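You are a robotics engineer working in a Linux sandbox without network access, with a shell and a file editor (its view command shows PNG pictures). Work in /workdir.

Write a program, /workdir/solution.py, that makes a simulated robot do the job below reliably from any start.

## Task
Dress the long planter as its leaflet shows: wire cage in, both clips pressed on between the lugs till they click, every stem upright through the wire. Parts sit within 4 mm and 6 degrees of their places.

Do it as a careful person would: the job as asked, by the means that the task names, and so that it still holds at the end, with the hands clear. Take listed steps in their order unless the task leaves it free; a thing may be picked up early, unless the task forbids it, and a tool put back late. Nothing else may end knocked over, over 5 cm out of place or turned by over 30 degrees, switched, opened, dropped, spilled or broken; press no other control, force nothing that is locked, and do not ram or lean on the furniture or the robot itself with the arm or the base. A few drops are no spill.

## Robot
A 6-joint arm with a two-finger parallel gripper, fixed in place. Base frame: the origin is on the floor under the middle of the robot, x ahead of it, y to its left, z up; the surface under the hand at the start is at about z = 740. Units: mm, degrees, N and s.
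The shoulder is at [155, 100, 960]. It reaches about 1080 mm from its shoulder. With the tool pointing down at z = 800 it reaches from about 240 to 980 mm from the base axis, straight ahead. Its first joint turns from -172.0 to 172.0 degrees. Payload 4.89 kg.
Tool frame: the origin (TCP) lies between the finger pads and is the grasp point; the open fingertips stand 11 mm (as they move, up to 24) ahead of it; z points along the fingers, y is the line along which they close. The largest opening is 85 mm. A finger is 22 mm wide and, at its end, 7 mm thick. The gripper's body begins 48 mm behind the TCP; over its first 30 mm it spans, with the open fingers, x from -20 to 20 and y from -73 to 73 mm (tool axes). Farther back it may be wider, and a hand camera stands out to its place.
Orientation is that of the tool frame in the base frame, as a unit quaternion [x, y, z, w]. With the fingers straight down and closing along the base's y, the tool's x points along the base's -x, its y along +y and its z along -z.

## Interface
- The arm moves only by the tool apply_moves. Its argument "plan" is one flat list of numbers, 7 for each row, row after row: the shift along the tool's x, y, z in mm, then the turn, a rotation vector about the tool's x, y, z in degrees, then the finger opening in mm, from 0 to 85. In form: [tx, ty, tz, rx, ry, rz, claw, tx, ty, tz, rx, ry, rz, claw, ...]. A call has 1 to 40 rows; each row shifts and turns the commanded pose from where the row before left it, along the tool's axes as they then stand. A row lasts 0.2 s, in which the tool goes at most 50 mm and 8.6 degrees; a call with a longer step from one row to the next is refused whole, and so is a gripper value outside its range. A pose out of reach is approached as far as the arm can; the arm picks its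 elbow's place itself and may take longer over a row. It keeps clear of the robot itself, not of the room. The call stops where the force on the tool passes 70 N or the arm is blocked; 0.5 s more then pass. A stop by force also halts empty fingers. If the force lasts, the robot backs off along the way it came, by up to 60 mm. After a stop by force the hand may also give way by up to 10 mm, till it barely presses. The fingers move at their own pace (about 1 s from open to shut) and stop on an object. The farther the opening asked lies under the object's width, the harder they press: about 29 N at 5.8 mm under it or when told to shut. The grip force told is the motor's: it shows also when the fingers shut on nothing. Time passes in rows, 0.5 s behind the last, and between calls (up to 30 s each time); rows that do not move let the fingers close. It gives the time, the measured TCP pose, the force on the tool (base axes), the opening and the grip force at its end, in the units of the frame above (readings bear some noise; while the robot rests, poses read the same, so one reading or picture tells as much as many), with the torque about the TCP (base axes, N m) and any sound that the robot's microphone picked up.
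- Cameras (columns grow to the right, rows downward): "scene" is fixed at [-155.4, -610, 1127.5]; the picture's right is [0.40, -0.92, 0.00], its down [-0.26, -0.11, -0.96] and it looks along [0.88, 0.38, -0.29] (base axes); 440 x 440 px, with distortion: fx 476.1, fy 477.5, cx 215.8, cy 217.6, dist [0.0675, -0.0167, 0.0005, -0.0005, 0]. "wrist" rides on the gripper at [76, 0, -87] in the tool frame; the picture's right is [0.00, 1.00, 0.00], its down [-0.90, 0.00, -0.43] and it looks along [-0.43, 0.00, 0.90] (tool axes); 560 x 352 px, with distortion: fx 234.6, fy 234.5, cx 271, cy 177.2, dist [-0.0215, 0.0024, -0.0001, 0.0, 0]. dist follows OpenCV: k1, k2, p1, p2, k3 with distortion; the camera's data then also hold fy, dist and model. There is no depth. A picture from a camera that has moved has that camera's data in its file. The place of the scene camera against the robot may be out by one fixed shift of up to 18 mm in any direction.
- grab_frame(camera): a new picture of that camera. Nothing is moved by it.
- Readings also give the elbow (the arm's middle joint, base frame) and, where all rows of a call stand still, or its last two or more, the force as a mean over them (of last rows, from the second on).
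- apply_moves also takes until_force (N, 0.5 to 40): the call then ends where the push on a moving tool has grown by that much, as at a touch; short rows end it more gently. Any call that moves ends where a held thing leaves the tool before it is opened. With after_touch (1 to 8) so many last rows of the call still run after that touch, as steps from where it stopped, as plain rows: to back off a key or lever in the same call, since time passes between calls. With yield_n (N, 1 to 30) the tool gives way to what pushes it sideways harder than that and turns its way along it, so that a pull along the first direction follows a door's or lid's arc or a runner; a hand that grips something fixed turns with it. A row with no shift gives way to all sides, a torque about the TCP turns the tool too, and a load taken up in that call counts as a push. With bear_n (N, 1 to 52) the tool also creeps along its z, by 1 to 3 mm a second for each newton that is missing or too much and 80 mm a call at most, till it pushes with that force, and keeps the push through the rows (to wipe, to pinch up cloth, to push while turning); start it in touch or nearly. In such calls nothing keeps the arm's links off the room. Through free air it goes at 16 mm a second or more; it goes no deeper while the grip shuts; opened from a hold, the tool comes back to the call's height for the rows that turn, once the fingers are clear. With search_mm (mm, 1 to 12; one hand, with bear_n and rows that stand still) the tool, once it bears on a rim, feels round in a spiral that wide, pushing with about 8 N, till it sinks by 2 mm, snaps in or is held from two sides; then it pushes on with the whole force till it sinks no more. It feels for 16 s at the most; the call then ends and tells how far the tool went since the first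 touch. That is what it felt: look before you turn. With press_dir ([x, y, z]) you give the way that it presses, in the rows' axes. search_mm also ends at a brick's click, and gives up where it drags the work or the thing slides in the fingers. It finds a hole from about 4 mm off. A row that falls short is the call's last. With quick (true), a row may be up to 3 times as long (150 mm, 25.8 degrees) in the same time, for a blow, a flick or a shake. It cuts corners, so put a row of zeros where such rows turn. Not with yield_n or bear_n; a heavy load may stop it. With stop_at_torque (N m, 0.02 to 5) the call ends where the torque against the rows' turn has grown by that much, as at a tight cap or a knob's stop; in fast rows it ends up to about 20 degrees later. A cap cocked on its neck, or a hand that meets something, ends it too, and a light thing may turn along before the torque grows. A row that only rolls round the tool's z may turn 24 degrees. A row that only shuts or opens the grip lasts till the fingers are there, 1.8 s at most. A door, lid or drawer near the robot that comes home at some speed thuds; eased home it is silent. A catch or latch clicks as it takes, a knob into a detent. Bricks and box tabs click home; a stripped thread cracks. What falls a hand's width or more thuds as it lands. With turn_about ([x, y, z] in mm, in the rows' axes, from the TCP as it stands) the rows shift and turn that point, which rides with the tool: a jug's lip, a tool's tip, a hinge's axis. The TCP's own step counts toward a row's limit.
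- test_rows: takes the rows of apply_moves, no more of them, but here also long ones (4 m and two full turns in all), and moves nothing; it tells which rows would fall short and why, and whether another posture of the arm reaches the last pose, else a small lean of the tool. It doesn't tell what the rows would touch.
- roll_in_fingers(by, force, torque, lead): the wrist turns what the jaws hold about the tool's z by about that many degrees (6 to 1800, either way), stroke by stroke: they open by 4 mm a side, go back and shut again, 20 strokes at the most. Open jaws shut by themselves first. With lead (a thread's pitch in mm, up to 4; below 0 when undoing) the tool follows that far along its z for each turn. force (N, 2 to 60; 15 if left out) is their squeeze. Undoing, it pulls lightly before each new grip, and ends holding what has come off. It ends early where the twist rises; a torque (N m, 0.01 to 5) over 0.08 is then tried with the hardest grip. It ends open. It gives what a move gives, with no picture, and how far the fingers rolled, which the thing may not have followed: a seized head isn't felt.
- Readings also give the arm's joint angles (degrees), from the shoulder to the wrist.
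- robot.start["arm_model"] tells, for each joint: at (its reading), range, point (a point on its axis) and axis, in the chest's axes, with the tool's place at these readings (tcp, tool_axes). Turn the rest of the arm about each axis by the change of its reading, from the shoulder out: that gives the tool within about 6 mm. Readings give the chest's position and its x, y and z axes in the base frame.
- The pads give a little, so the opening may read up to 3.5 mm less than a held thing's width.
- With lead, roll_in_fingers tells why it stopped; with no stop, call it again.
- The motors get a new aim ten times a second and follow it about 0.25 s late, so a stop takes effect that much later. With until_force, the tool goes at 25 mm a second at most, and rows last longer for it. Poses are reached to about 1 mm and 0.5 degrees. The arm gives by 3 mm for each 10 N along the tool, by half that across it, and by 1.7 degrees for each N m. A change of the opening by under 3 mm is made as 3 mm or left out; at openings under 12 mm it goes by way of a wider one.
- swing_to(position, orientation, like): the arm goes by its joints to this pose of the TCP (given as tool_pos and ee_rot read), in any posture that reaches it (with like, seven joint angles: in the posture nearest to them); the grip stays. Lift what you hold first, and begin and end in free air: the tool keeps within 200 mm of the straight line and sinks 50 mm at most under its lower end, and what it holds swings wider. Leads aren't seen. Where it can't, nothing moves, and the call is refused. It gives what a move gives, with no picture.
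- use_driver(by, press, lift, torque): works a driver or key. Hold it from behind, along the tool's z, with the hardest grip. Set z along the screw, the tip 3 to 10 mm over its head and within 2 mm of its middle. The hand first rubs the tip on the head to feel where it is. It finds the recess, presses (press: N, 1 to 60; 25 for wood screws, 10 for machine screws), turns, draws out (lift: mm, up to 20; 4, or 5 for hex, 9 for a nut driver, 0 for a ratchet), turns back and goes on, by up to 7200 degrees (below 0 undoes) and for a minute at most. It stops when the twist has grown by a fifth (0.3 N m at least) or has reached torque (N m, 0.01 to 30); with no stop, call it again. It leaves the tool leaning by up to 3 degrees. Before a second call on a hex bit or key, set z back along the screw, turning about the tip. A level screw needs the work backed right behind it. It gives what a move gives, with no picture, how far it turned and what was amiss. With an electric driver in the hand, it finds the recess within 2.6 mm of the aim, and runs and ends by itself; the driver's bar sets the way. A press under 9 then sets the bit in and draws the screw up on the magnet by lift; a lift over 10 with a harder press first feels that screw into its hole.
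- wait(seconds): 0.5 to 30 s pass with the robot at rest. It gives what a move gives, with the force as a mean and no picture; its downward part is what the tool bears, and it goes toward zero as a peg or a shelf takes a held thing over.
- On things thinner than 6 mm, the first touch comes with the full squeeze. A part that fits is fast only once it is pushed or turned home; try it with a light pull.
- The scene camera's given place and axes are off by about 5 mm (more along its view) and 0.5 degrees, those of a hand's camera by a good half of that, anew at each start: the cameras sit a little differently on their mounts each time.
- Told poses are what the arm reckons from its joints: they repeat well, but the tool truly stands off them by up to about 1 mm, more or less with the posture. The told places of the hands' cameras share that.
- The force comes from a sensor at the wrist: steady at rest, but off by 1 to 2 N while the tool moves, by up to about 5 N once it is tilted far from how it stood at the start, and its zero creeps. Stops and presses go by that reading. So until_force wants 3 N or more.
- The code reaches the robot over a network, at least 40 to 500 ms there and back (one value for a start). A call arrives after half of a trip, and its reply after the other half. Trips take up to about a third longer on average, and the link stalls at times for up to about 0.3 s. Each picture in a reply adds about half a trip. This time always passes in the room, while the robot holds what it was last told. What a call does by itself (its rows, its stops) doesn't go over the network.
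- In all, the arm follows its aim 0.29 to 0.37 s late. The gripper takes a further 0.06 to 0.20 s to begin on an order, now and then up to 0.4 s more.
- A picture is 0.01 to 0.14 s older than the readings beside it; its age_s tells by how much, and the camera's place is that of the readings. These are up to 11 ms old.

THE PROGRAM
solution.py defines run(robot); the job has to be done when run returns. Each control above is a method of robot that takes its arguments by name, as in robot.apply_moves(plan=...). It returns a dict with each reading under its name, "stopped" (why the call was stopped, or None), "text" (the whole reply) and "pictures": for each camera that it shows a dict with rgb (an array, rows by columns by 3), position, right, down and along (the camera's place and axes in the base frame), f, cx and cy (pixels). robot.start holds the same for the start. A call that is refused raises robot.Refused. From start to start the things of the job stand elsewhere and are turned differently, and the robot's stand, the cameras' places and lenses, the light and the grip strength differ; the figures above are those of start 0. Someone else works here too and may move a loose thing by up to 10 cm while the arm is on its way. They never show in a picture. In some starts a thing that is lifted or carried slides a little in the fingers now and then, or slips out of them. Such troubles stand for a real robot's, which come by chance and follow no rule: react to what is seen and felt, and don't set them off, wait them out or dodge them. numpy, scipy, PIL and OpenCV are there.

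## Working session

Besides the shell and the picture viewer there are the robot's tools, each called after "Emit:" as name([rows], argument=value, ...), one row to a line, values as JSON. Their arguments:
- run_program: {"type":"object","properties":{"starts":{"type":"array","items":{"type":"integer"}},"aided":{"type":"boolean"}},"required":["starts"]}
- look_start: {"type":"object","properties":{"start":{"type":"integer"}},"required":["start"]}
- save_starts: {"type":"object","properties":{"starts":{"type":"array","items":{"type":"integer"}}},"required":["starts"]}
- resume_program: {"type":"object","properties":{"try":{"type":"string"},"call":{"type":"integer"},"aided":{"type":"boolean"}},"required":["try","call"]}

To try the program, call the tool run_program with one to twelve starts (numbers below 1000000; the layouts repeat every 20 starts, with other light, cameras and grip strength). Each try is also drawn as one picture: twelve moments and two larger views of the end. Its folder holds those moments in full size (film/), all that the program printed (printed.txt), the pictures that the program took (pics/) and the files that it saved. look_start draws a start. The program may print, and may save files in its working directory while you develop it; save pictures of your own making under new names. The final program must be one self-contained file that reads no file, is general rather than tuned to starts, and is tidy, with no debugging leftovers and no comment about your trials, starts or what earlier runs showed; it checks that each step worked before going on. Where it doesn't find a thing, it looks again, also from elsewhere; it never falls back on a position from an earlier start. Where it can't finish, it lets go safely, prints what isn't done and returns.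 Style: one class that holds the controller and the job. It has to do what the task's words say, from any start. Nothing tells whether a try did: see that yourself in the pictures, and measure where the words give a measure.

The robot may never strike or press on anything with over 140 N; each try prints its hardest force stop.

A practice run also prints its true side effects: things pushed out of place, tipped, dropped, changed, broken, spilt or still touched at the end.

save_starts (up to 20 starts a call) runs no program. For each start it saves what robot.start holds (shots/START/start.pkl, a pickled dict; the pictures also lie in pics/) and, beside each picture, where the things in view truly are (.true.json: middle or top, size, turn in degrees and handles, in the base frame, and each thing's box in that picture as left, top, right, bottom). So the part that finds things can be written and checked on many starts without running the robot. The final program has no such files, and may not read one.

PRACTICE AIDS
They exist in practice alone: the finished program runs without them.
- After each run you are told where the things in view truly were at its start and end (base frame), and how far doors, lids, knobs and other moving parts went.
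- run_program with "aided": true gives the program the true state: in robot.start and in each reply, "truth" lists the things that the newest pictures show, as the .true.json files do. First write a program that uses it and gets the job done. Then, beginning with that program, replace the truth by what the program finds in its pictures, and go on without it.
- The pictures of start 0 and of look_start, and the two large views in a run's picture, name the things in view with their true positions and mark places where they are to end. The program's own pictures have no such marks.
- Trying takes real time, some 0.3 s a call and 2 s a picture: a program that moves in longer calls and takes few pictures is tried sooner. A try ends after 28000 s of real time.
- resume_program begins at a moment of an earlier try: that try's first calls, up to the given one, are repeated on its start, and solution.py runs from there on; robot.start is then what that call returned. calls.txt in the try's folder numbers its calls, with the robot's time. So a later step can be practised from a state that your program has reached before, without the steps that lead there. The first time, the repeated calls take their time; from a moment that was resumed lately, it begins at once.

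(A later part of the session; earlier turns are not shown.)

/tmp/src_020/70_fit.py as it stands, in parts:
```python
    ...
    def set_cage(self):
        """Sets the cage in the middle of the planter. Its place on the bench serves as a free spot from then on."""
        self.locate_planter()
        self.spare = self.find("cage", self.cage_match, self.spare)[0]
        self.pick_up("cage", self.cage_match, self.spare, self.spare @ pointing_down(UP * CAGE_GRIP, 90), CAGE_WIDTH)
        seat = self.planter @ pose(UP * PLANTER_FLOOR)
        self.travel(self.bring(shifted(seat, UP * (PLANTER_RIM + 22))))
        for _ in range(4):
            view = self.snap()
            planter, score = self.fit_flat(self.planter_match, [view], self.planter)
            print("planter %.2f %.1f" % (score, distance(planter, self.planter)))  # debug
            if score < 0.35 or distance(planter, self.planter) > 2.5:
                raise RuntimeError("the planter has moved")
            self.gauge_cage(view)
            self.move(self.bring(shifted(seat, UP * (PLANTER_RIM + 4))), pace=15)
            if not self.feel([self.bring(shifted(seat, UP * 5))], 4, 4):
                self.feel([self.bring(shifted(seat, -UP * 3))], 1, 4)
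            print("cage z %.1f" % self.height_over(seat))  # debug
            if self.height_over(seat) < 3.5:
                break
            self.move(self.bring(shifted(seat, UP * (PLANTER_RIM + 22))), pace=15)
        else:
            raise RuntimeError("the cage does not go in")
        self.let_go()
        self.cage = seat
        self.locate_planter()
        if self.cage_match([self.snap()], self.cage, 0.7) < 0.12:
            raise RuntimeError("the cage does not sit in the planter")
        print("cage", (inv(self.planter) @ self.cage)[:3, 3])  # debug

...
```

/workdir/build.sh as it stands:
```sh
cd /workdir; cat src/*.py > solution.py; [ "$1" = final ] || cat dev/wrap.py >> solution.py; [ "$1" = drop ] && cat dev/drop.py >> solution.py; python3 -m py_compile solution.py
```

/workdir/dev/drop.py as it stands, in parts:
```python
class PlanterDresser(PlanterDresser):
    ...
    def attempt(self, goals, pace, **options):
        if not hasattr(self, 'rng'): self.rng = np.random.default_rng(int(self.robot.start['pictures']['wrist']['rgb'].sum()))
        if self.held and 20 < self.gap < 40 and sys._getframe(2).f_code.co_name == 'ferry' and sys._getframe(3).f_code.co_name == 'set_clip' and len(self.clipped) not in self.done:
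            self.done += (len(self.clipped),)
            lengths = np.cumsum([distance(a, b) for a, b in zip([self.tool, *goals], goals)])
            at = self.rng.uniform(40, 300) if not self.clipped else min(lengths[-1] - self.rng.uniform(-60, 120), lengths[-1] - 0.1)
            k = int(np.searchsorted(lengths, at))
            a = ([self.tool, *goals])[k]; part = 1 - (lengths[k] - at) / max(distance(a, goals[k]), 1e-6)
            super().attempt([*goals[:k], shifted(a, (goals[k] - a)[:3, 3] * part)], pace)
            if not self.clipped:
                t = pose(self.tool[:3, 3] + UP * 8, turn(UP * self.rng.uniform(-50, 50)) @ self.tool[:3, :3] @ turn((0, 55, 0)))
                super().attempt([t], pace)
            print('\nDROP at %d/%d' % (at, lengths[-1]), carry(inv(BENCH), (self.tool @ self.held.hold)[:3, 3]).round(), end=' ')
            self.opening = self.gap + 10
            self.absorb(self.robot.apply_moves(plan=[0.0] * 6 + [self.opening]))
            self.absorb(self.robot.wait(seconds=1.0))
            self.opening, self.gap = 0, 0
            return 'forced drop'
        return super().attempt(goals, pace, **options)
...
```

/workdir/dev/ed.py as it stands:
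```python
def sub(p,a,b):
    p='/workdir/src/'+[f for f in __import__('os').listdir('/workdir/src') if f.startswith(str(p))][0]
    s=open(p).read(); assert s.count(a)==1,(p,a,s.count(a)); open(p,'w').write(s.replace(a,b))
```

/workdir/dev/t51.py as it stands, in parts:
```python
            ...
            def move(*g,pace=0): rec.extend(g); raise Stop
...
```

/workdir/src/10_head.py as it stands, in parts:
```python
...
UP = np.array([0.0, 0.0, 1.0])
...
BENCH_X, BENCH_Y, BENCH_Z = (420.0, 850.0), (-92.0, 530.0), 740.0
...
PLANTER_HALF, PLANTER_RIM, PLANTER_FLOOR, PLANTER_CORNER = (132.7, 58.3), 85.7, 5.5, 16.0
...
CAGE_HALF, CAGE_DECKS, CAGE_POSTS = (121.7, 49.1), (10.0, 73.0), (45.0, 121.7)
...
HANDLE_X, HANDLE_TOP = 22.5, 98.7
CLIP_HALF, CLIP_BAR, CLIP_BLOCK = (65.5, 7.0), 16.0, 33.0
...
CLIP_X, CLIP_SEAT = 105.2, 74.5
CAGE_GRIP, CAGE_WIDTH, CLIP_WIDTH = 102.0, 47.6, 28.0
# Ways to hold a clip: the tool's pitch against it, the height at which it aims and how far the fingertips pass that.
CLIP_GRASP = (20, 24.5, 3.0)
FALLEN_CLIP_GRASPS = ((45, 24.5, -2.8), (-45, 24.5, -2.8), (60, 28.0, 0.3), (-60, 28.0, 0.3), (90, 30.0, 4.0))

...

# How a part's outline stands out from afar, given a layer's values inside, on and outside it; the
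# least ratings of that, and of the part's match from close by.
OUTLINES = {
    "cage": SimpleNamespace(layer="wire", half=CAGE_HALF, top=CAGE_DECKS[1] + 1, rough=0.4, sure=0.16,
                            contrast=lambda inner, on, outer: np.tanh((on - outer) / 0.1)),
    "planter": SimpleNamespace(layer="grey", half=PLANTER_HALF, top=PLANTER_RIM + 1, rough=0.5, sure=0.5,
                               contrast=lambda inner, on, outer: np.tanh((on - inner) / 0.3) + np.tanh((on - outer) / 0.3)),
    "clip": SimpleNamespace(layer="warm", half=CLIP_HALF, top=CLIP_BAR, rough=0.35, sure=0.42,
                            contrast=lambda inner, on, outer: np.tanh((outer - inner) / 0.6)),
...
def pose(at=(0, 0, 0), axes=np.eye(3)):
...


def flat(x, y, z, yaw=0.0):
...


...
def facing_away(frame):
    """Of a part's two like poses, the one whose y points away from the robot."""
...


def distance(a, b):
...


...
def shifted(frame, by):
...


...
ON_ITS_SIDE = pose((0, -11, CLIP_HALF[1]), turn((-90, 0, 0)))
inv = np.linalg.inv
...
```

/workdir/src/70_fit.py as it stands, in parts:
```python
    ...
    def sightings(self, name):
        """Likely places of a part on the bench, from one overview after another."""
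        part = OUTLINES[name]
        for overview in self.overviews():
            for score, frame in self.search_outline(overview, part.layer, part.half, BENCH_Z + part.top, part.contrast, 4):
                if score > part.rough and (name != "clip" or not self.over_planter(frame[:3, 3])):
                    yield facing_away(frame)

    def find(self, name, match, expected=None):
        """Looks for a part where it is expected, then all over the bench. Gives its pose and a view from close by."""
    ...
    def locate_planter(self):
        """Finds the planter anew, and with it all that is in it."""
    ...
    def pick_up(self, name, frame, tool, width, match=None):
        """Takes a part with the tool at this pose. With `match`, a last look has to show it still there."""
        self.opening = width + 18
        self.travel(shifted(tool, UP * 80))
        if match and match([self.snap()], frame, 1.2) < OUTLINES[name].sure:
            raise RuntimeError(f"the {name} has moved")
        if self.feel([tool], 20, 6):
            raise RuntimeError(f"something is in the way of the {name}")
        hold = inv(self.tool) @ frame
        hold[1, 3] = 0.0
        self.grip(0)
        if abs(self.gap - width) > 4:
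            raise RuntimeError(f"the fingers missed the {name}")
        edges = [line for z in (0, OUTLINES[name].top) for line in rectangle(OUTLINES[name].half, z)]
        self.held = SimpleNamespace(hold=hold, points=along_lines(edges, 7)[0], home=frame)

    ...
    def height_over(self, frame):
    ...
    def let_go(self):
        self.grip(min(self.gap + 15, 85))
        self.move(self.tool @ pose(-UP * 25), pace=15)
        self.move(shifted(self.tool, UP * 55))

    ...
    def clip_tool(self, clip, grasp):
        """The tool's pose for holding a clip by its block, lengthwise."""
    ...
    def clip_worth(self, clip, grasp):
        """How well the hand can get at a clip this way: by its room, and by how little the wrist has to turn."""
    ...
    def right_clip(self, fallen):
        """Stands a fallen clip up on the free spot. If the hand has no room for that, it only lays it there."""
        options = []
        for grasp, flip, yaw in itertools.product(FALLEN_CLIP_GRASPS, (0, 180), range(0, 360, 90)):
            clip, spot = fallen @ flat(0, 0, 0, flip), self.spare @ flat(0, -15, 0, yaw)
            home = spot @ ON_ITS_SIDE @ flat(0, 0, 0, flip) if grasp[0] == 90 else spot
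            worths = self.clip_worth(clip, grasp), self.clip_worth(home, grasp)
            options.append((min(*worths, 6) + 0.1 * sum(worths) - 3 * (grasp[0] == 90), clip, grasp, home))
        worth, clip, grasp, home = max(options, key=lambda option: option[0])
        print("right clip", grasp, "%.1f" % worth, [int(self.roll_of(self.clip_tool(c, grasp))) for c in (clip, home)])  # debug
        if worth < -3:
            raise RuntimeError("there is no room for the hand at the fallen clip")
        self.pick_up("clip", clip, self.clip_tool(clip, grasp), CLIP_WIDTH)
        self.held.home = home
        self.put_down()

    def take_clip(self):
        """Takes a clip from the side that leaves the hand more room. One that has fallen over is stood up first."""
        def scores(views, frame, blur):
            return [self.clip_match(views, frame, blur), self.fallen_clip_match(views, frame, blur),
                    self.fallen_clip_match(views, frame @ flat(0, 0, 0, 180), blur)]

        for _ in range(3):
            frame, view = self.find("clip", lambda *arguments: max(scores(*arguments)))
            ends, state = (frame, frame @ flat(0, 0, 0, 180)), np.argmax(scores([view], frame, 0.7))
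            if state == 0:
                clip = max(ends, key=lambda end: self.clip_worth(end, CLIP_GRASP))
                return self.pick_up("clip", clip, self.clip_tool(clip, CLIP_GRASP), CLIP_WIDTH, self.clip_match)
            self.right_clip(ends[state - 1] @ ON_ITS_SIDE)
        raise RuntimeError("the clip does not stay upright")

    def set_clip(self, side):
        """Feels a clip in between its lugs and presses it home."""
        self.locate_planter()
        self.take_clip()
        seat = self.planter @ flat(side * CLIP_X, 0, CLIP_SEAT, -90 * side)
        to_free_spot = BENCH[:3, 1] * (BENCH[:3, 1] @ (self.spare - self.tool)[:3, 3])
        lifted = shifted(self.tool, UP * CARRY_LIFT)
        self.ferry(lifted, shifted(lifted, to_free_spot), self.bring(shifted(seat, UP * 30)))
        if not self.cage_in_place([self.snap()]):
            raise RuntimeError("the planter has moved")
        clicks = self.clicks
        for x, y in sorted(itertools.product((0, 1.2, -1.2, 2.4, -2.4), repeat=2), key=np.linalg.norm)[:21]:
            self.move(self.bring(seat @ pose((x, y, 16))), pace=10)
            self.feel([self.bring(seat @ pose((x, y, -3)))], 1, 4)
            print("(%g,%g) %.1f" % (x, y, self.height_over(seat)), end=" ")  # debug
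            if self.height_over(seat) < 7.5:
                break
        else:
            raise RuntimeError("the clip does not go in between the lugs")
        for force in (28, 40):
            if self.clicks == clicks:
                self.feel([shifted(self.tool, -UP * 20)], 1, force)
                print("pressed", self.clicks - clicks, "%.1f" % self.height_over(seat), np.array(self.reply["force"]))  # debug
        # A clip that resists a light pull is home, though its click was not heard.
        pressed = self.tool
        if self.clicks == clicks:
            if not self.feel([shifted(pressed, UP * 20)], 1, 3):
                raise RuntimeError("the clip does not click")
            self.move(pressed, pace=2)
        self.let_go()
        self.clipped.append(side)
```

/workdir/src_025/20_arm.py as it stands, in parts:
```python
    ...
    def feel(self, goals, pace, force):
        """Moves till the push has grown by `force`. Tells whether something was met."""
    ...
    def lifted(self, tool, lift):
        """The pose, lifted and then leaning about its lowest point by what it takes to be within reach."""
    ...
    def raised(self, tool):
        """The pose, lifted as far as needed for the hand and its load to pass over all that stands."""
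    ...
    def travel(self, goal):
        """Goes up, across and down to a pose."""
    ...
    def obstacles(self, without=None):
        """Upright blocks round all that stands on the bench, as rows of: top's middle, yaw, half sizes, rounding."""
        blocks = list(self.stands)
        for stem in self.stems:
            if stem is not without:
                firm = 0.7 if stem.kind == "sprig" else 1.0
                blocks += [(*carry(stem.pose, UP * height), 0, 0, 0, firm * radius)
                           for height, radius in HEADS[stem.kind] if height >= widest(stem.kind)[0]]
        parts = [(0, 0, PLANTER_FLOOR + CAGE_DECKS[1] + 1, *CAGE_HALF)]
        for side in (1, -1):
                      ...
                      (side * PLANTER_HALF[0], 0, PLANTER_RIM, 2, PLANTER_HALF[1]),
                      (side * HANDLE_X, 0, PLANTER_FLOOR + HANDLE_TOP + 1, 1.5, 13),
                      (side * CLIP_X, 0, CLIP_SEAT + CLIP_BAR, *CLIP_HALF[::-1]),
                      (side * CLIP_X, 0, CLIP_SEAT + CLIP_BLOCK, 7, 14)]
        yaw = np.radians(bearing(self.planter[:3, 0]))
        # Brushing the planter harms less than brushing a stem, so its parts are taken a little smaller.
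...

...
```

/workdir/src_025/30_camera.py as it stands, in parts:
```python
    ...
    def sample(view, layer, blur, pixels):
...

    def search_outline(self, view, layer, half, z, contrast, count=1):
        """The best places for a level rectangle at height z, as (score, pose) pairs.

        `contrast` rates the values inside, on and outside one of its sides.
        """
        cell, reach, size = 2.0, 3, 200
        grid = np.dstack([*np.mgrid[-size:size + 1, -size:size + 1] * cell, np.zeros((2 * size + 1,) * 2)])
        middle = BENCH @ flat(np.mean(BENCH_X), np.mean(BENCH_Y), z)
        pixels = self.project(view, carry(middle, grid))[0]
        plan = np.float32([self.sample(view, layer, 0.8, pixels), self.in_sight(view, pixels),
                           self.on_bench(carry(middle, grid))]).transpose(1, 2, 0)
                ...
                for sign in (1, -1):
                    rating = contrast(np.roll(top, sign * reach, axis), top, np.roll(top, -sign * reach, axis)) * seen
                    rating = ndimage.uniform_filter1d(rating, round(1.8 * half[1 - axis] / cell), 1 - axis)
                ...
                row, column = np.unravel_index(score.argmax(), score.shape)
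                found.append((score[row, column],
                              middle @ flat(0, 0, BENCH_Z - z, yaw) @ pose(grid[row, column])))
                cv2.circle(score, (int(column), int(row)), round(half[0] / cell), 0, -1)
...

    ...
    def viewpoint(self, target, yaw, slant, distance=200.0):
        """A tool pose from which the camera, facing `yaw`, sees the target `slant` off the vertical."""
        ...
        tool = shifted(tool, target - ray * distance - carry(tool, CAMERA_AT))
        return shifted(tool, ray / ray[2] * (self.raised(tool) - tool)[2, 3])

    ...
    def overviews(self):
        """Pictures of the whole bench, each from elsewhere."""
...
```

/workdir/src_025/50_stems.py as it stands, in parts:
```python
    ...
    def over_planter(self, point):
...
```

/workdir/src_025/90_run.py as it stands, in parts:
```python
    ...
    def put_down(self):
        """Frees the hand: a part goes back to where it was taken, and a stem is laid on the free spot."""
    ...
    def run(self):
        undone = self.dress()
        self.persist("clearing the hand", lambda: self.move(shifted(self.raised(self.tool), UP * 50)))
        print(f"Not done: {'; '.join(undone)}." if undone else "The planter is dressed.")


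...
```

```bash
cd /workdir; cp -r src src_027; cat > /tmp/e.py <<'E'
exec(open('/workdir/dev/ed.py').read())
sub(70,'''        """Likely places of a part on the bench, from one overview after another."""
        part = OUTLINES[name]
        for overview in self.overviews():
            for score, frame in self.search_outline(overview, part.layer, part.half, BENCH_Z + part.top, part.contrast, 4):
                if score > part.rough and (name != "clip" or not self.over_planter(frame[:3, 3])):
                    yield facing_away(frame)
''','''        """Likely places of a part, from one overview after another."""
        part = OUTLINES[name]
        for overview in self.overviews():
            found = [place for level in part.levels for place in self.search_outline(overview, part, BENCH_Z + level)]
            for score, frame in sorted(found, key=lambda place: -place[0]):
                if score > part.rough and (name != "clip" or self.may_be_loose(frame)):
                    yield facing_away(frame)

    def clip_seat(self, side):
        return self.planter @ flat(side * CLIP_X, 0, CLIP_SEAT, -90 * side)

    def may_be_loose(self, clip):
        """Whether a loose clip can be there: on the bench beside the planter, or dropped on top of that."""
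        on_top = clip[2, 3] > BENCH_Z + 1
        return self.over_planter(clip[:3, 3]) == on_top and all(distance(clip, self.clip_seat(side)) > 20 for side in self.clipped)
''')
sub(30,'''    def search_outline(self, view, layer, half, z, contrast, count=1):
        """The best places for a level rectangle at height z, as (score, pose) pairs.

        `contrast` rates the values inside, on and outside one of its sides.
        """
        cell, reach, size = 2.0, 3, 200
''','''    def search_outline(self, view, part, z, count=4):
        """The best places for a part that stands at height z, by the rectangle of its top, as (score, pose) pairs."""
        cell, reach, size, half = 2.0, 3, 200, part.half
''')
sub(30,'flat(np.mean(BENCH_X), np.mean(BENCH_Y), z)','flat(np.mean(BENCH_X), np.mean(BENCH_Y), z + part.top)')
sub(30,'self.sample(view, layer, 0.8, pixels), self.in_sight','self.sample(view, part.layer, 0.8, pixels), self.in_sight')
sub(30,'rating = contrast(np.roll','rating = part.contrast(np.roll')
sub(30,'''                found.append((score[row, column],
                              middle @ flat(0, 0, BENCH_Z - z, yaw) @ pose(grid[row, column])))''','''                found.append((score[row, column], middle @ flat(0, 0, -part.top, yaw) @ pose(grid[row, column])))''')
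sub(10,'''# How a part's outline stands out from afar, given a layer's values inside, on and outside it; the
# least ratings of that, and of the part's match from close by.''','''# How high over the bench a part may stand; how its outline stands out from afar, given a layer's values
# inside, on and outside it; the least ratings of that, and of the part's match from close by.''')
sub(10,'top=CAGE_DECKS[1] + 1, rough','top=CAGE_DECKS[1] + 1, levels=[0], rough')
sub(10,'top=PLANTER_RIM + 1, rough','top=PLANTER_RIM + 1, levels=[0], rough')
sub(10,'top=CLIP_BAR, rough','top=CLIP_BAR, levels=[0, CLIP_SEAT + 2], rough')
sub(70,'''        if self.feel([tool], 20, 6):
            raise RuntimeError(f"something is in the way of the {name}")
        hold = inv(self.tool) @ frame
''','''        if self.feel([tool], 20, 6):
            # A part that has dropped on the planter may lie higher than reckoned.
            if frame[2, 3] < BENCH_Z + 1 or distance(self.tool, tool) > 12:
                raise RuntimeError(f"something is in the way of the {name}")
            self.move(shifted(self.tool, UP * 3), pace=5)
            frame = shifted(frame, UP * (self.tool - tool)[2, 3])
        hold = inv(self.tool) @ frame
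''')
sub(70,'''        self.move(self.tool @ pose(-UP * 25), pace=15)
''','''        self.move(self.lifted(self.tool @ pose(-UP * 25), 0), pace=15)
''')
sub(70,'''        options = []
        for grasp, flip, yaw in itertools.product(FALLEN_CLIP_GRASPS, (0, 180), range(0, 360, 90)):
            clip, spot = fallen @ flat(0, 0, 0, flip), self.spare @ flat(0, -15, 0, yaw)
            home = spot @ ON_ITS_SIDE @ flat(0, 0, 0, flip) if grasp[0] == 90 else spot
            worths = self.clip_worth(clip, grasp), self.clip_worth(home, grasp)
            options.append((min(*worths, 6) + 0.1 * sum(worths) - 3 * (grasp[0] == 90), clip, grasp, home))
''','''        options = []
        for flip in (0, 180):
            clip, spot = fallen @ flat(0, 0, 0, flip), self.spare @ flat(0, -15, 0)
            ways = [(LYING_CLIP_GRASP, spot @ flat(0, 0, 0, 180) @ ON_ITS_SIDE @ flat(0, 0, 0, flip), 4)]
            if not self.over_planter(clip[:3, 3]):
                ways += [(grasp, spot @ flat(0, 0, 0, yaw), 0) for grasp in RIGHTING_GRASPS for yaw in range(0, 360, 90)]
            for grasp, home, cost in ways:
                worths = self.clip_worth(clip, grasp), self.clip_worth(home, grasp)
                options.append((min(*worths, 9) + 0.1 * sum(worths) - cost, clip, grasp, home))
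''')
sub(70,'if worth < -3:','if worth < -6:')
sub(10,'''CLIP_GRASP = (20, 24.5, 3.0)
FALLEN_CLIP_GRASPS = ((45, 24.5, -2.8), (-45, 24.5, -2.8), (60, 28.0, 0.3), (-60, 28.0, 0.3), (90, 30.0, 4.0))''','''CLIP_GRASP, LYING_CLIP_GRASP = (20, 24.5, 3.0), (90, 30.0, 4.0)
RIGHTING_GRASPS = ((45, 24.5, -2.8), (-45, 24.5, -2.8), (60, 28.0, 0.3), (-60, 28.0, 0.3))''')
sub(70,'''    def take_clip(self):
        """Takes a clip from the side that leaves the hand more room. One that has fallen over is stood up first."""''','''    def take_clip(self, seat):
        """Takes a clip that stands on the bench or in this seat. Any other is stood on the free spot first."""''')
sub(70,'''        for _ in range(3):
            frame, view = self.find("clip",''','''        for _ in range(4):
            frame, view = self.find("clip",''')
sub(70,'''            if state == 0:
                clip = max(ends, key=lambda end: self.clip_worth(end, CLIP_GRASP))
                return self.pick_up("clip", clip, self.clip_tool(clip, CLIP_GRASP), CLIP_WIDTH, self.clip_match)
            self.right_clip(ends[state - 1] @ ON_ITS_SIDE)
''','''            if state:
                self.right_clip(ends[state - 1] @ ON_ITS_SIDE)
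                continue
            clip, on_bench = max(ends, key=lambda end: self.clip_worth(end, CLIP_GRASP)), not self.over_planter(frame[:3, 3])
            self.pick_up("clip", clip, self.clip_tool(clip, CLIP_GRASP), CLIP_WIDTH, self.clip_match if on_bench else None)
            if on_bench or distance(self.held.home, seat) < 5:
                return
            self.held.home = self.spare
            self.put_down()
''')
sub(70,'''    def set_clip(self, side):
        """Feels a clip in between its lugs and presses it home."""
        self.locate_planter()
        self.take_clip()
        seat = self.planter @ flat(side * CLIP_X, 0, CLIP_SEAT, -90 * side)
        to_free_spot''','''    def feel_clip_in(self, seat):
        """Carries the held clip round the stems to its seat, and feels for the gap between the lugs."""
        to_free_spot''')
sub(70,'''        clicks = self.clicks
        for x, y in''','''        for x, y in''')
sub(70,'''            if self.height_over(seat) < 7.5:
                break
        else:
            raise RuntimeError("the clip does not go in between the lugs")
''','''            if self.height_over(seat) < 7.5:
                return
        raise RuntimeError("the clip does not go in between the lugs")

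    def set_clip(self, side):
        """Sets a clip between its lugs and presses it home."""
        self.locate_planter()
        seat, clicks = self.clip_seat(side), self.clicks
        self.take_clip(seat)
        if distance(self.held.home, seat) > 5:
            self.feel_clip_in(seat)
''')
sub(20,'''                      (side * HANDLE_X, 0, PLANTER_FLOOR + HANDLE_TOP + 1, 1.5, 13),
                      (side * CLIP_X, 0, CLIP_SEAT + CLIP_BAR, *CLIP_HALF[::-1]),
                      (side * CLIP_X, 0, CLIP_SEAT + CLIP_BLOCK, 7, 14)]
''','''                      (side * HANDLE_X, 0, PLANTER_FLOOR + HANDLE_TOP + 1, 1.5, 13)]
        for side in self.clipped:
            parts += [(side * CLIP_X, 0, CLIP_SEAT + CLIP_BAR, *CLIP_HALF[::-1]), (side * CLIP_X, 0, CLIP_SEAT + CLIP_BLOCK, 7, 14)]
''')
sub(30,'''        return shifted(tool, ray / ray[2] * (self.raised(tool) - tool)[2, 3])''','''        return self.lifted(shifted(tool, ray / ray[2] * (self.raised(tool) - tool)[2, 3]), 0)''')
sub(90,'self.move(shifted(self.raised(self.tool), UP * 50))','self.move(self.lifted(self.raised(self.tool), 50))')
E
python3 /tmp/e.py; grep -n "search_outline\|viewpoint" src/*.py; sed -n '/def right_clip/,/def feel_clip_in/p' src/70_fit.py
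```

```text
src/30_camera.py:61:    def search_outline(self, view, part, z, count=4):
src/30_camera.py:99:    def viewpoint(self, target, yaw, slant, distance=200.0):
src/30_camera.py:107:        self.travel(self.viewpoint(target, yaw, slant, distance))
src/50_stems.py:130:    def viewpoints_for(self, stem):
src/50_stems.py:137:                tool = self.viewpoint(points.mean(0), BENCH_HEADING + roll, slant)
src/50_stems.py:200:        for tool in self.viewpoints_for(stem):
src/55_stray.py:69:        tools = [self.viewpoint(line[:3, 3], BENCH_HEADING + roll, slant) for roll, slant in ((-80, 30), (0, -5), (0, 35), (80, 30))]
src/70_fit.py:8:            found = [place for level in part.levels for place in self.search_outline(overview, part, BENCH_Z + level)]
    def right_clip(self, fallen):
        """Stands a fallen clip up on the free spot. If the hand has no room for that, it only lays it there."""
        options = []
        for flip in (0, 180):
            clip, spot = fallen @ flat(0, 0, 0, flip), self.spare @ flat(0, -15, 0)
            ways = [(LYING_CLIP_GRASP, spot @ flat(0, 0, 0, 180) @ ON_ITS_SIDE @ flat(0, 0, 0, flip), 4)]
            if not self.over_planter(clip[:3, 3]):
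                ways += [(grasp, spot @ flat(0, 0, 0, yaw), 0) for grasp in RIGHTING_GRASPS for yaw in range(0, 360, 90)]
            for grasp, home, cost in ways:
                worths = self.clip_worth(clip, grasp), self.clip_worth(home, grasp)
                options.append((min(*worths, 9) + 0.1 * sum(worths) - cost, clip, grasp, home))
        worth, clip, grasp, home = max(options, key=lambda option: option[0])
        print("right clip", grasp, "%.1f" % worth, [int(self.roll_of(self.clip_tool(c, grasp))) for c in (clip, home)])  # debug
        if worth < -6:
            raise RuntimeError("there is no room for the hand at the fallen clip")
        self.pick_up("clip", clip, self.clip_tool(clip, grasp), CLIP_WIDTH)
        self.held.home = home
        self.put_down()

    def take_clip(self, seat):
        """Takes a clip that stands on the bench or in this seat. Any other is stood on the free spot first."""
        def scores(views, frame, blur):
            return [self.clip_match(views, frame, blur), self.fallen_clip_match(views, frame, blur),
                    self.fallen_clip_match(views, frame @ flat(0, 0, 0, 180), blur)]

        for _ in range(4):
            frame, view = self.find("clip", lambda *arguments: max(scores(*arguments)))
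            ends, state = (frame, frame @ flat(0, 0, 0, 180)), np.argmax(scores([view], frame, 0.7))
            if state:
                self.right_clip(ends[state - 1] @ ON_ITS_SIDE)
                continue
            clip, on_bench = max(ends, key=lambda end: self.clip_worth(end, CLIP_GRASP)), not self.over_planter(frame[:3, 3])
            self.pick_up("clip", clip, self.clip_tool(clip, CLIP_GRASP), CLIP_WIDTH, self.clip_match if on_bench else None)
            if on_bench or distance(self.held.home, seat) < 5:
                return
            self.held.home = self.spare
            self.put_down()
        raise RuntimeError("the clip does not stay upright")

    def feel_clip_in(self, seat):
```

```bash
cd /workdir; cat src/50_stems.py src/55_stray.py
```

```text
    # ------------------------------------------------------------------ finding stems

    def shaft_rating(self, view, points, tangent, blur):
        """How much the picture looks like a shaft at these points, green or dark against the light, from 0 to 1."""
        pixels, scale = self.project(view, points)
        reach = scale * (STEM_RADIUS + 1) + blur
        left, on, right = self.across(view, "shaft", blur, points, tangent, reach)
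        green = on - (left + right) / 2 - 0.3 * np.abs(left - right)
        left, on, right = self.across(view, "grey", blur, points, tangent, reach)
        dark = 0.2 * (np.minimum(left, right) - on - 0.2)
        return np.tanh(3 * np.maximum(np.maximum(green, dark), 0)) * self.in_sight(view, pixels)

    def fit_shaft(self, views, stem, heights, seen=None, blurs=(2.0, 1.0), oddity=lambda foot, axis: 0.0):
        """Shifts and tilts a stem's pose till its shaft matches at these heights, of which each view has `seen` some."""
        seen = np.ones((len(views), len(heights))) if seen is None else seen
        middle = pose(UP * heights.mean())

        def moved(s):
            return stem @ middle @ nudge([s[0], s[1], 0, s[2], s[3], 0]) @ inv(middle)

        def ratings(trial, blur):
            return seen * [self.shaft_rating(view, carry(trial, heights[:, None] * UP), trial[:3, 2], blur) for view in views]

        def score(trial, blur):
            return ratings(trial, blur).sum() - oddity(trial[:3, 3], trial[:3, 2])

        for blur in blurs:
            stem = moved(self.climb(lambda s: score(moved(s), blur) - 0.01 * s @ s, (1, 1, 1.5, 1.5)))
        return stem, ratings(stem, blurs[-1]).sum(1) / np.maximum(seen.sum(1), 1)

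    def shaft_candidates(self, views, middle, reach):
        """Places round `middle` where all pictures show an upright shaft over the stand's top."""
        cell = 2.0
        grid = np.mgrid[-reach:reach:cell, -reach:reach:cell].transpose(1, 2, 0) + middle[:2]
        votes = np.zeros((len(views),) + grid.shape[:2])
        for vote, view in zip(votes, views):
            for height in range(50, 110, 6):
                points = np.dstack([grid, np.full(vote.shape, BENCH_Z + STAND_FLOOR + height)])
                vote += self.shaft_rating(view, points, UP, 1.5) / 10
        score = np.sqrt(votes).mean(0) ** 2
        peaks = (score == ndimage.maximum_filter(score, 7)) & (score > 0.06)
        return [flat(*place, BENCH_Z + STAND_FLOOR) for place in grid[peaks][np.argsort(-score[peaks])][:25]]

    def head_rating(self, view, stem, kind):
        """The share of the place of this kind's head that has its colour, or None if it is out of sight."""
        low, high = HEADS[kind][0][0], HEADS[kind][-1][0]
        spots = [(0, 0, 0)] + [radius * heading(a) for radius in (5, 10) for a in range(0, 360, 45)]
        pixels = self.project(view, carry(stem, np.array(spots) + UP * min((low + high) / 2, low + 18)))[0]
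        if not self.in_sight(view, pixels).all():
            return None
        wire, yellow, grey = (self.sample(view, layer, 1.0, pixels) for layer in ("wire", "yellow", "grey"))
        red, green = -wire, 0.6 * wire + 0.4 * yellow
        return np.mean({
            "dahlia": (red > 0.35) & (red < 1.2) & (yellow < 0.17),
            "orange": (red > 0.65) & (yellow > 0.1),
            "sprig": (green > 0.06) & (red < 0.02),
            "white": 0.8 * ((green < 0.08) & (red < 0.25) & (grey > np.median(view.log) - 0.4)),
            "red": (red > 0.85) & (yellow < 0.15),
        }[kind])

    def name_stem(self, views, stem):
        """The kind whose head the pictures show on this shaft, and how surely."""
        votes = {}
        for kind in HEADS:
            ratings = [rating for view in views if (rating := self.head_rating(view, stem, kind)) is not None]
            votes[kind] = np.mean(np.sqrt(ratings)) ** 2 if len(ratings) > 1 else 0.0
        kind = max(votes, key=votes.get)
        return kind, votes[kind]

    def stems_in(self, views, middle):
        """The stems that stand round `middle` outside the planter."""
        found = []
        for place in self.shaft_candidates(views, middle, 200):
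            stem, _ = self.fit_shaft(views, place, np.arange(STAND_TOP, 108, 2))
            kind, _ = self.name_stem(views, stem)
            stem, ratings = self.fit_shaft(views, stem, np.arange(STAND_TOP, HEADS[kind][0][0] - 8, 2), blurs=(1.0,))
            kind, sureness = self.name_stem(views, stem)
            shaft = np.mean(np.sqrt(ratings)) ** 2 * (2.5 if kind == "sprig" else 1)
            if shaft > 0.18 and sureness > 0.45 and tilt(stem) < 9 and not self.over_planter(stem[:3, 3]):
                found.append(SimpleNamespace(kind=kind, pose=stem, score=shaft * sureness, cell=None, missed=[]))
        return found

    # ------------------------------------------------------------------ measuring stems

    def over_planter(self, point):
        return (np.abs(carry(inv(self.planter), point)[:2]) < PLANTER_HALF).all()

    def bare_heights(self, stem):
        """The heights over the foot at which a standing stem's shaft can be seen."""
        return np.arange(6 if self.over_planter(stem.pose[:3, 3]) else STAND_TOP, HEADS[stem.kind][0][0] - 4, 2.0)

    def visible(self, eye, points, stem):
        """Which points of a stem no head, no other shaft, the planter or the side table hides from the eye."""
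        def at(z):
            part = np.maximum((z - points[..., 2:]) / (eye[2] - points[..., 2:]), 0)
            return points + part * (eye - points), part[..., 0] > 0

        crossing, below = at(self.planter[2, 3] + PLANTER_RIM)
        x, y, _ = np.moveaxis(np.abs(carry(inv(self.planter), crossing)), -1, 0)
        inside = (x < CLIP_X - CLIP_HALF[1] - 3) & (y < PLANTER_HALF[1] - 4)
        beyond = (x > PLANTER_HALF[0] + 4) | (y > PLANTER_HALF[1] + 4)
        clear = ~below | (inside if self.over_planter(stem.pose[:3, 3]) else beyond)
        x, y, _ = np.moveaxis(carry(inv(BENCH), at(SIDE_TABLE_CORNER[2])[0]), -1, 0)
        clear &= (x < SIDE_TABLE_CORNER[0]) | (y > SIDE_TABLE_CORNER[1])
        rays = unit(points - eye)
        for other in self.stems:
            foot, axis = other.pose[:3, 3], other.pose[:3, 2]
            for height, radius in HEADS[other.kind]:
                crossing, below = at(foot[2] + height)
                clear &= ~below | (np.linalg.norm(crossing - foot - axis * height, axis=-1) > radius + 2)
            if other is not stem:
                normal = np.cross(axis, rays)
                height = (np.cross(eye - foot, rays) * normal).sum(-1) / (normal ** 2).sum(-1)
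                clear &= (np.abs(unit(normal) @ (foot - eye)) > 6.5) | (height < 0) | (height > HEADS[other.kind][0][0])
        return clear

    @staticmethod
    def insight(eye, stem, heights):
        """What a view of a shaft at these heights tells about the places of its foot and of its point 100 mm up."""
        ray = carry(stem, UP * 70) - eye
        side = unit(np.cross(UP, ray))[:2]
        rows = np.hstack([np.outer(1 - heights / 100, side), np.outer(heights / 100, side)])
        return rows.T @ rows * np.hypot(*unit(ray)[:2]) * 250 ** 2 / (ray @ ray)

    @staticmethod
    def doubt(insights):
        """About how many mm a fit to views with these insights may be off."""
        return np.trace(inv(sum(insights) + 1e-3 * np.eye(4))) ** 0.5

    def viewpoints_for(self, stem):
        """Tool poses for looking at a standing stem: the pair that tells most, then the best from other sides."""
        heights = self.bare_heights(stem)
        points = carry(stem.pose, heights[:, None] * UP)
        tools, insights = [], []
        for roll in range(-150, 151, 15):
            for slant in (22, 34, 46):
                tool = self.viewpoint(points.mean(0), BENCH_HEADING + roll, slant)
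                if self.in_reach(tool) and self.clearance(tool, self.hand_points(85), []) > 20:
                    eye = carry(tool, CAMERA_AT)
                    tools.append(tool)
                    insights.append(self.insight(eye, stem.pose, heights[self.visible(eye, points, stem)]) * (1 - abs(roll) / 900))

        def doubt(chosen):
            return self.doubt([insights[i] for i in chosen])

        def worst_doubt(added):
            """The doubt with one more view, should an earlier one have shown nothing, nor those like it."""
            return max(doubt([i for i in (*chosen, added) if abs(rolls[i] - rolls[blind]) > 20]) for blind in chosen)

        rolls = [self.roll_of(tool) for tool in tools]
        chosen = sorted(min(itertools.combinations(range(len(tools)), 2), key=doubt),
                        key=lambda i: abs(rolls[i] - self.roll_of(self.tool)))
        while len(chosen) < 5:
            chosen.append(min(set(range(len(tools))) - set(chosen), key=worst_doubt))
        return [tools[i] for i in chosen]

    def oddity(self, cell, feet, axes):
        """How unlikely a stem that was set into this cell is to stand so: far from its rest, or through other cells."""
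        if not cell:
            return 0.0
        odd = 0.7 * np.log1p(np.sum((feet - self.at_rest(cell)[:3, 3])[..., :2] ** 2, -1) / 4)
        for deck in CAGE_DECKS:
            off = np.linalg.norm((feet + axes * deck - carry(self.cage, (*cell, 0)))[..., :2], axis=-1)
            odd = odd + np.clip(off - CELL_PLAY, 0, 2.5) ** 2
        return odd

    def fit_standing(self, stem, views, reach):
        """The likeliest pose of a standing stem within `reach` of its cell or place, and how well the pictures show it."""
        heights, eyes = self.bare_heights(stem), [view.told[:3, 3] for view in views]
        deck, oddity = CAGE_DECKS[1], functools.partial(self.oddity, stem.cell)
        pivot = carry(self.cage, (*stem.cell, deck)) if stem.cell else carry(stem.pose, UP * deck)
        steps = range(-reach, reach + 1, 2)
        pivots = pivot + np.array([[(x, y, 0)] for x in steps for y in steps if np.hypot(x, y) < reach + 0.5])
        axes = unit(UP + 0.045 * np.array([(x, y, 0) for x in range(-4, 5) for y in range(-4, 5) if np.hypot(x, y) < 4.5]))
        points = pivots[:, None] + axes[:, None] * (heights[::3, None] - deck)
        score = -oddity(pivots - axes * deck, axes) - 0.1 * np.linalg.norm(pivots - pivot, axis=-1)
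        for view, eye in zip(views, eyes):
            seen = self.visible(eye, points[:, [len(axes) // 2]], stem)
            score = score + 3 * np.sum(self.shaft_rating(view, points, UP, 2.0) * seen, -1)
        place, axis = np.unravel_index(score.argmax(), score.shape)
        fitted = standing(pivots[place, 0] - axes[axis] * deck, axes[axis], 0)
        for blur in (2.0, 1.0):
            points = carry(fitted, heights[:, None] * UP)
            seen = np.array([self.visible(eye, points, stem) * self.in_sight(view, self.project(view, points)[0])
                             for view, eye in zip(views, eyes)])
            fitted, ratings = self.fit_shaft(views, fitted, heights, seen, (blur,), oddity)
        shown = ratings > (0.09 if stem.kind == "sprig" else 0.15)
        doubt = self.doubt([self.insight(eye, fitted, heights[(row > 0.5) & good]) for eye, row, good in zip(eyes, seen, shown)])
        self.debug = ratings, seen.sum(1), doubt  # debug
        clear = doubt < 2.2 and tilt(fitted) < 20 and np.linalg.norm(carry(fitted, UP * deck) - pivot) < reach + 1.5
        return SimpleNamespace(pose=fitted @ pose(UP * (stem.pose - fitted)[2, 3]), score=ratings @ seen.sum(1), clear=clear, doubt=doubt)

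    def measure_stem(self, stem, content=lambda: True):
        """Looks at a standing stem from side after side, till it shows well and the result is `content`.

        Updates its pose and those of its neighbours. Gives the views, or None if it is not there.
        A planted stem whose shaft is too dim is known by its head.
        """
        views = []
        for tool in self.viewpoints_for(stem):
            self.travel(tool)
            views.append(self.snap())
            if len(views) > 1:
                fit = self.fit_standing(stem, views, 6 if stem.cell else 14)
                if fit.clear:
                    stem.pose = fit.pose
                    if content() or len(views) > 3:
                        break
        if not fit.clear:
            wide = self.fit_standing(stem, views, 24)
            if wide.clear and wide.score > 1.5 * fit.score:
                stem.pose = wide.pose
            elif not stem.cell or sum((self.head_rating(view, stem.pose, stem.kind) or 0) > 0.4 for view in views) < 2:
                return None
        for other in self.stems:
            if 0 < distance(other.pose, stem.pose) < 80:
                fit = self.fit_standing(other, views, 6 if other.cell else 14)
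                other.pose = fit.pose if fit.clear else other.pose
        return views


    # ------------------------------------------------------------------ finding a fallen stem

    def unexplained(self, view, points):
        """Whether the picture shows these points, and no known stem before or behind them."""
        if "free" not in view.layers:
            view.layers["free"] = np.ones(view.log.shape[:2], np.uint8)
            for stem in self.stems:
                head = np.array(HEADS[stem.kind])
                heights = np.arange(0, head[-1, 0], 2.0)
                pixels, scale = self.project(view, carry(stem.pose, heights[:, None] * UP))
                for pixel, radius in zip(pixels, scale[:, 0] * (np.interp(heights, *head.T, left=STEM_RADIUS) + 2)):
                    cv2.circle(view.layers["free"], pixel.round().astype(int).tolist(), int(radius) + 1, 0, -1)
        pixels = self.project(view, points)[0]
        free = ndimage.map_coordinates(view.layers["free"], np.moveaxis(pixels[..., ::-1], -1, 0), order=0)
        return free * self.in_sight(view, pixels)

    def agreed(self, views, points, ratings):
        """How well the pictures agree that a thing is at these points, given each one's ratings."""
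        seen = np.array([self.unexplained(view, points) for view in views])
        return ((np.sqrt(ratings) * seen).sum(0) / np.maximum(seen.sum(0), 0.7 * len(views))) ** 2

    def stray_rating(self, views, points, tangents, blur):
        return self.agreed(views, points, [self.shaft_rating(view, points, tangents, blur) for view in views])

    def stray_lines(self, views, middle):
        """The poses of the best few pieces of shaft round `middle` that belong to no known stem."""
        y = carry(inv(BENCH), middle)[1]
        grid = np.mgrid[BENCH_X[0] - 20:BENCH_X[1]:4, y - 150:y + 150:4, BENCH_Z + 3:BENCH_Z + 150:5]
        grid = carry(BENCH, np.moveaxis(grid, 0, -1))
        greens = [self.sample(view, "shaft", 1.0, pixels) - self.sample(view, "shaft", 4.0, pixels)
                  for view, pixels in ((view, self.project(view, grid)[0]) for view in views)]
        votes = self.agreed(views, grid, np.tanh(4 * np.maximum(greens, 0)))
        peaks = (votes == ndimage.maximum_filter(votes, 5)) & (votes > 0.01)
        axes = np.array([heading(yaw) * np.cos(rise) + UP * np.sin(rise) for rise in np.radians(np.arange(0, 89, 4))
                         for yaw in np.arange(0, 360, 4 / np.cos(rise))])
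        lines = []
        for seed in grid[peaks][np.argsort(-votes[peaks])][:40]:
            points = seed + axes[:, None] * np.arange(-64, 65, 8)[:, None]
            ratings = self.stray_rating(views, points, axes[:, None], 1.2) * (points[..., 2] > BENCH_Z)
            ratings = ndimage.uniform_filter1d(np.sqrt(ratings), 11, mode="constant") ** 2
            axis, step = np.unravel_index(ratings.argmax(), ratings.shape)
            lines.append((ratings.max(), standing(points[axis, step], axes[axis], 0)))
        best = []
        for score, line in sorted(lines, key=lambda item: -item[0]):
            if score > 0.05 and all(np.hypot(*(inv(other) @ line)[:2, 3]) > 20 for other in best):
                best.append(line)
                print("line %.2f" % score, carry(inv(BENCH), line[:3, 3]).round(), "t%d" % tilt(line), end=" ")  # debug
        return best[:3]

    def along_line(self, views, line, kind):
        """The likeliest pose of a stem of this kind on a line, and how well its shaft and its head show."""
        bare, (height, radius) = HEADS[kind][0][0], widest(kind)
        options = []
        for way in (line, line @ nudge([0, 0, 0, 180, 0, 0])):
            heights = np.arange(-bare - 20, bare, 1.0)
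            profile = self.stray_rating(views, carry(way, heights[:, None] * UP), way[:3, 2], 1.0)
            for foot in range(20, bare + 21):
                stem = way @ pose(UP * heights[foot])
                shaft, beyond = profile[foot:foot + bare - 4].mean(), profile[foot - 20:foot].mean()
                head = np.mean([self.head_rating(view, stem, kind) or 0 for view in views])
                sunk = max(BENCH_Z + 0.6 * radius * np.hypot(*stem[:2, 2]) - carry(stem, UP * height)[2], BENCH_Z - 8 - stem[2, 3], 0)
                end = profile[foot:foot + 20].mean() - beyond
                options.append(((shaft + 0.3 * end) / (profile.max() + 0.05) + 0.4 * head - 0.05 * sunk, stem, shaft, head))
        return max(options, key=lambda option: option[0])[1:]

    def measure_stray(self, kind, line):
        """Looks at a piece of shaft from close by. Gives how well it shows as a stem of this kind, and that stem's pose."""
        tools = [self.viewpoint(line[:3, 3], BENCH_HEADING + roll, slant) for roll, slant in ((-80, 30), (0, -5), (0, 35), (80, 30))]
        views = []
        for tool in tools:
            if self.in_reach(tool) and self.clearance(tool, self.hand_points(85), []) > 20:
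                self.travel(tool)
                views.append(self.snap())
        heights = np.arange(-40, 41, 2.0)
        for blurs in ((3.0, 2.0, 1.0), (1.0,)):
            seen = np.array([self.unexplained(view, carry(line, heights[:, None] * UP)) for view in views])
            line = self.fit_shaft(views, line, heights, seen, blurs)[0]
            stem, shaft, head = self.along_line(views, line, kind)
            half = HEADS[kind][0][0] / 2
            line, heights = stem @ pose(UP * half), np.arange(3 - half, half - 5, 2.0)
        print("stray %.2f %.2f" % (shaft, head), carry(inv(BENCH), stem[:3, 3]).round(), (stem[:3, 2] @ BENCH[:3, :3] * 100).round())  # debug
        return shaft * head * (1.8 if kind == "sprig" else 1.0), stem

    def sweep_bench(self, near):
        """Pieces of unknown shafts, from one part of the bench after another, first near a point."""
        middles = [carry(BENCH, (np.mean(BENCH_X) - 30, np.mean(BENCH_Y) + shift, BENCH_Z + 40)) for shift in (-200, 0, 200)]
        for middle in sorted(middles, key=lambda middle: np.linalg.norm(middle - near)):
            views = [self.look(middle, BENCH_HEADING + roll, slant, 400) for roll, slant in ((-80, 25), (-25, 5), (25, 25), (80, 20))]
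            yield from self.stray_lines(views, middle)

    def find_stray(self, kind, near, expected):
        """The pose of a fallen stem of this kind, on the expected lines or anywhere on the bench, or None."""
        best, best_score = None, 0.06
        for line in itertools.chain(expected, self.sweep_bench(near)):
            score, stem = self.measure_stray(kind, line)
            if score > best_score:
                best, best_score = stem, score
            if score > 0.135:
                break
        return best
```

```bash
cd /workdir; cat > /tmp/e.py <<'E'
exec(open('/workdir/dev/ed.py').read())
sub(30,'''        return self.lifted(shifted(tool, ray / ray[2] * (self.raised(tool) - tool)[2, 3]), 0)''','''        return shifted(tool, ray / ray[2] * (self.raised(tool) - tool)[2, 3])''')
sub(30,'self.travel(self.viewpoint(target, yaw, slant, distance))','self.travel(self.lifted(self.viewpoint(target, yaw, slant, distance), 0))')
sub(70,'self.move(shifted(self.tool, UP * 55))','self.move(self.lifted(self.tool, 55))')
s=open('/workdir/dev/drop.py').read()
s=s.replace("f_code.co_name == 'set_clip'","f_code.co_name == 'feel_clip_in'")
s=s.replace("at = self.rng.uniform(40, 300) if not self.clipped else min(lengths[-1] - self.rng.uniform(-60, 120), lengths[-1] - 0.1)","bench = self.rng.random() < 0.25; at = self.rng.uniform(40, 200) if bench else min(lengths[-1] - self.rng.uniform(-20, 150), lengths[-1] - 0.1)")
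s=s.replace("            if not self.clipped:\n","            if bench:\n")
open('/workdir/dev/drop.py','w').write(s)
E
python3 /tmp/e.py; sed -i 's/^CAP = .*/CAP = 210/' dev/wrap.py; sh build.sh drop; echo ok
```

```text
ok
```

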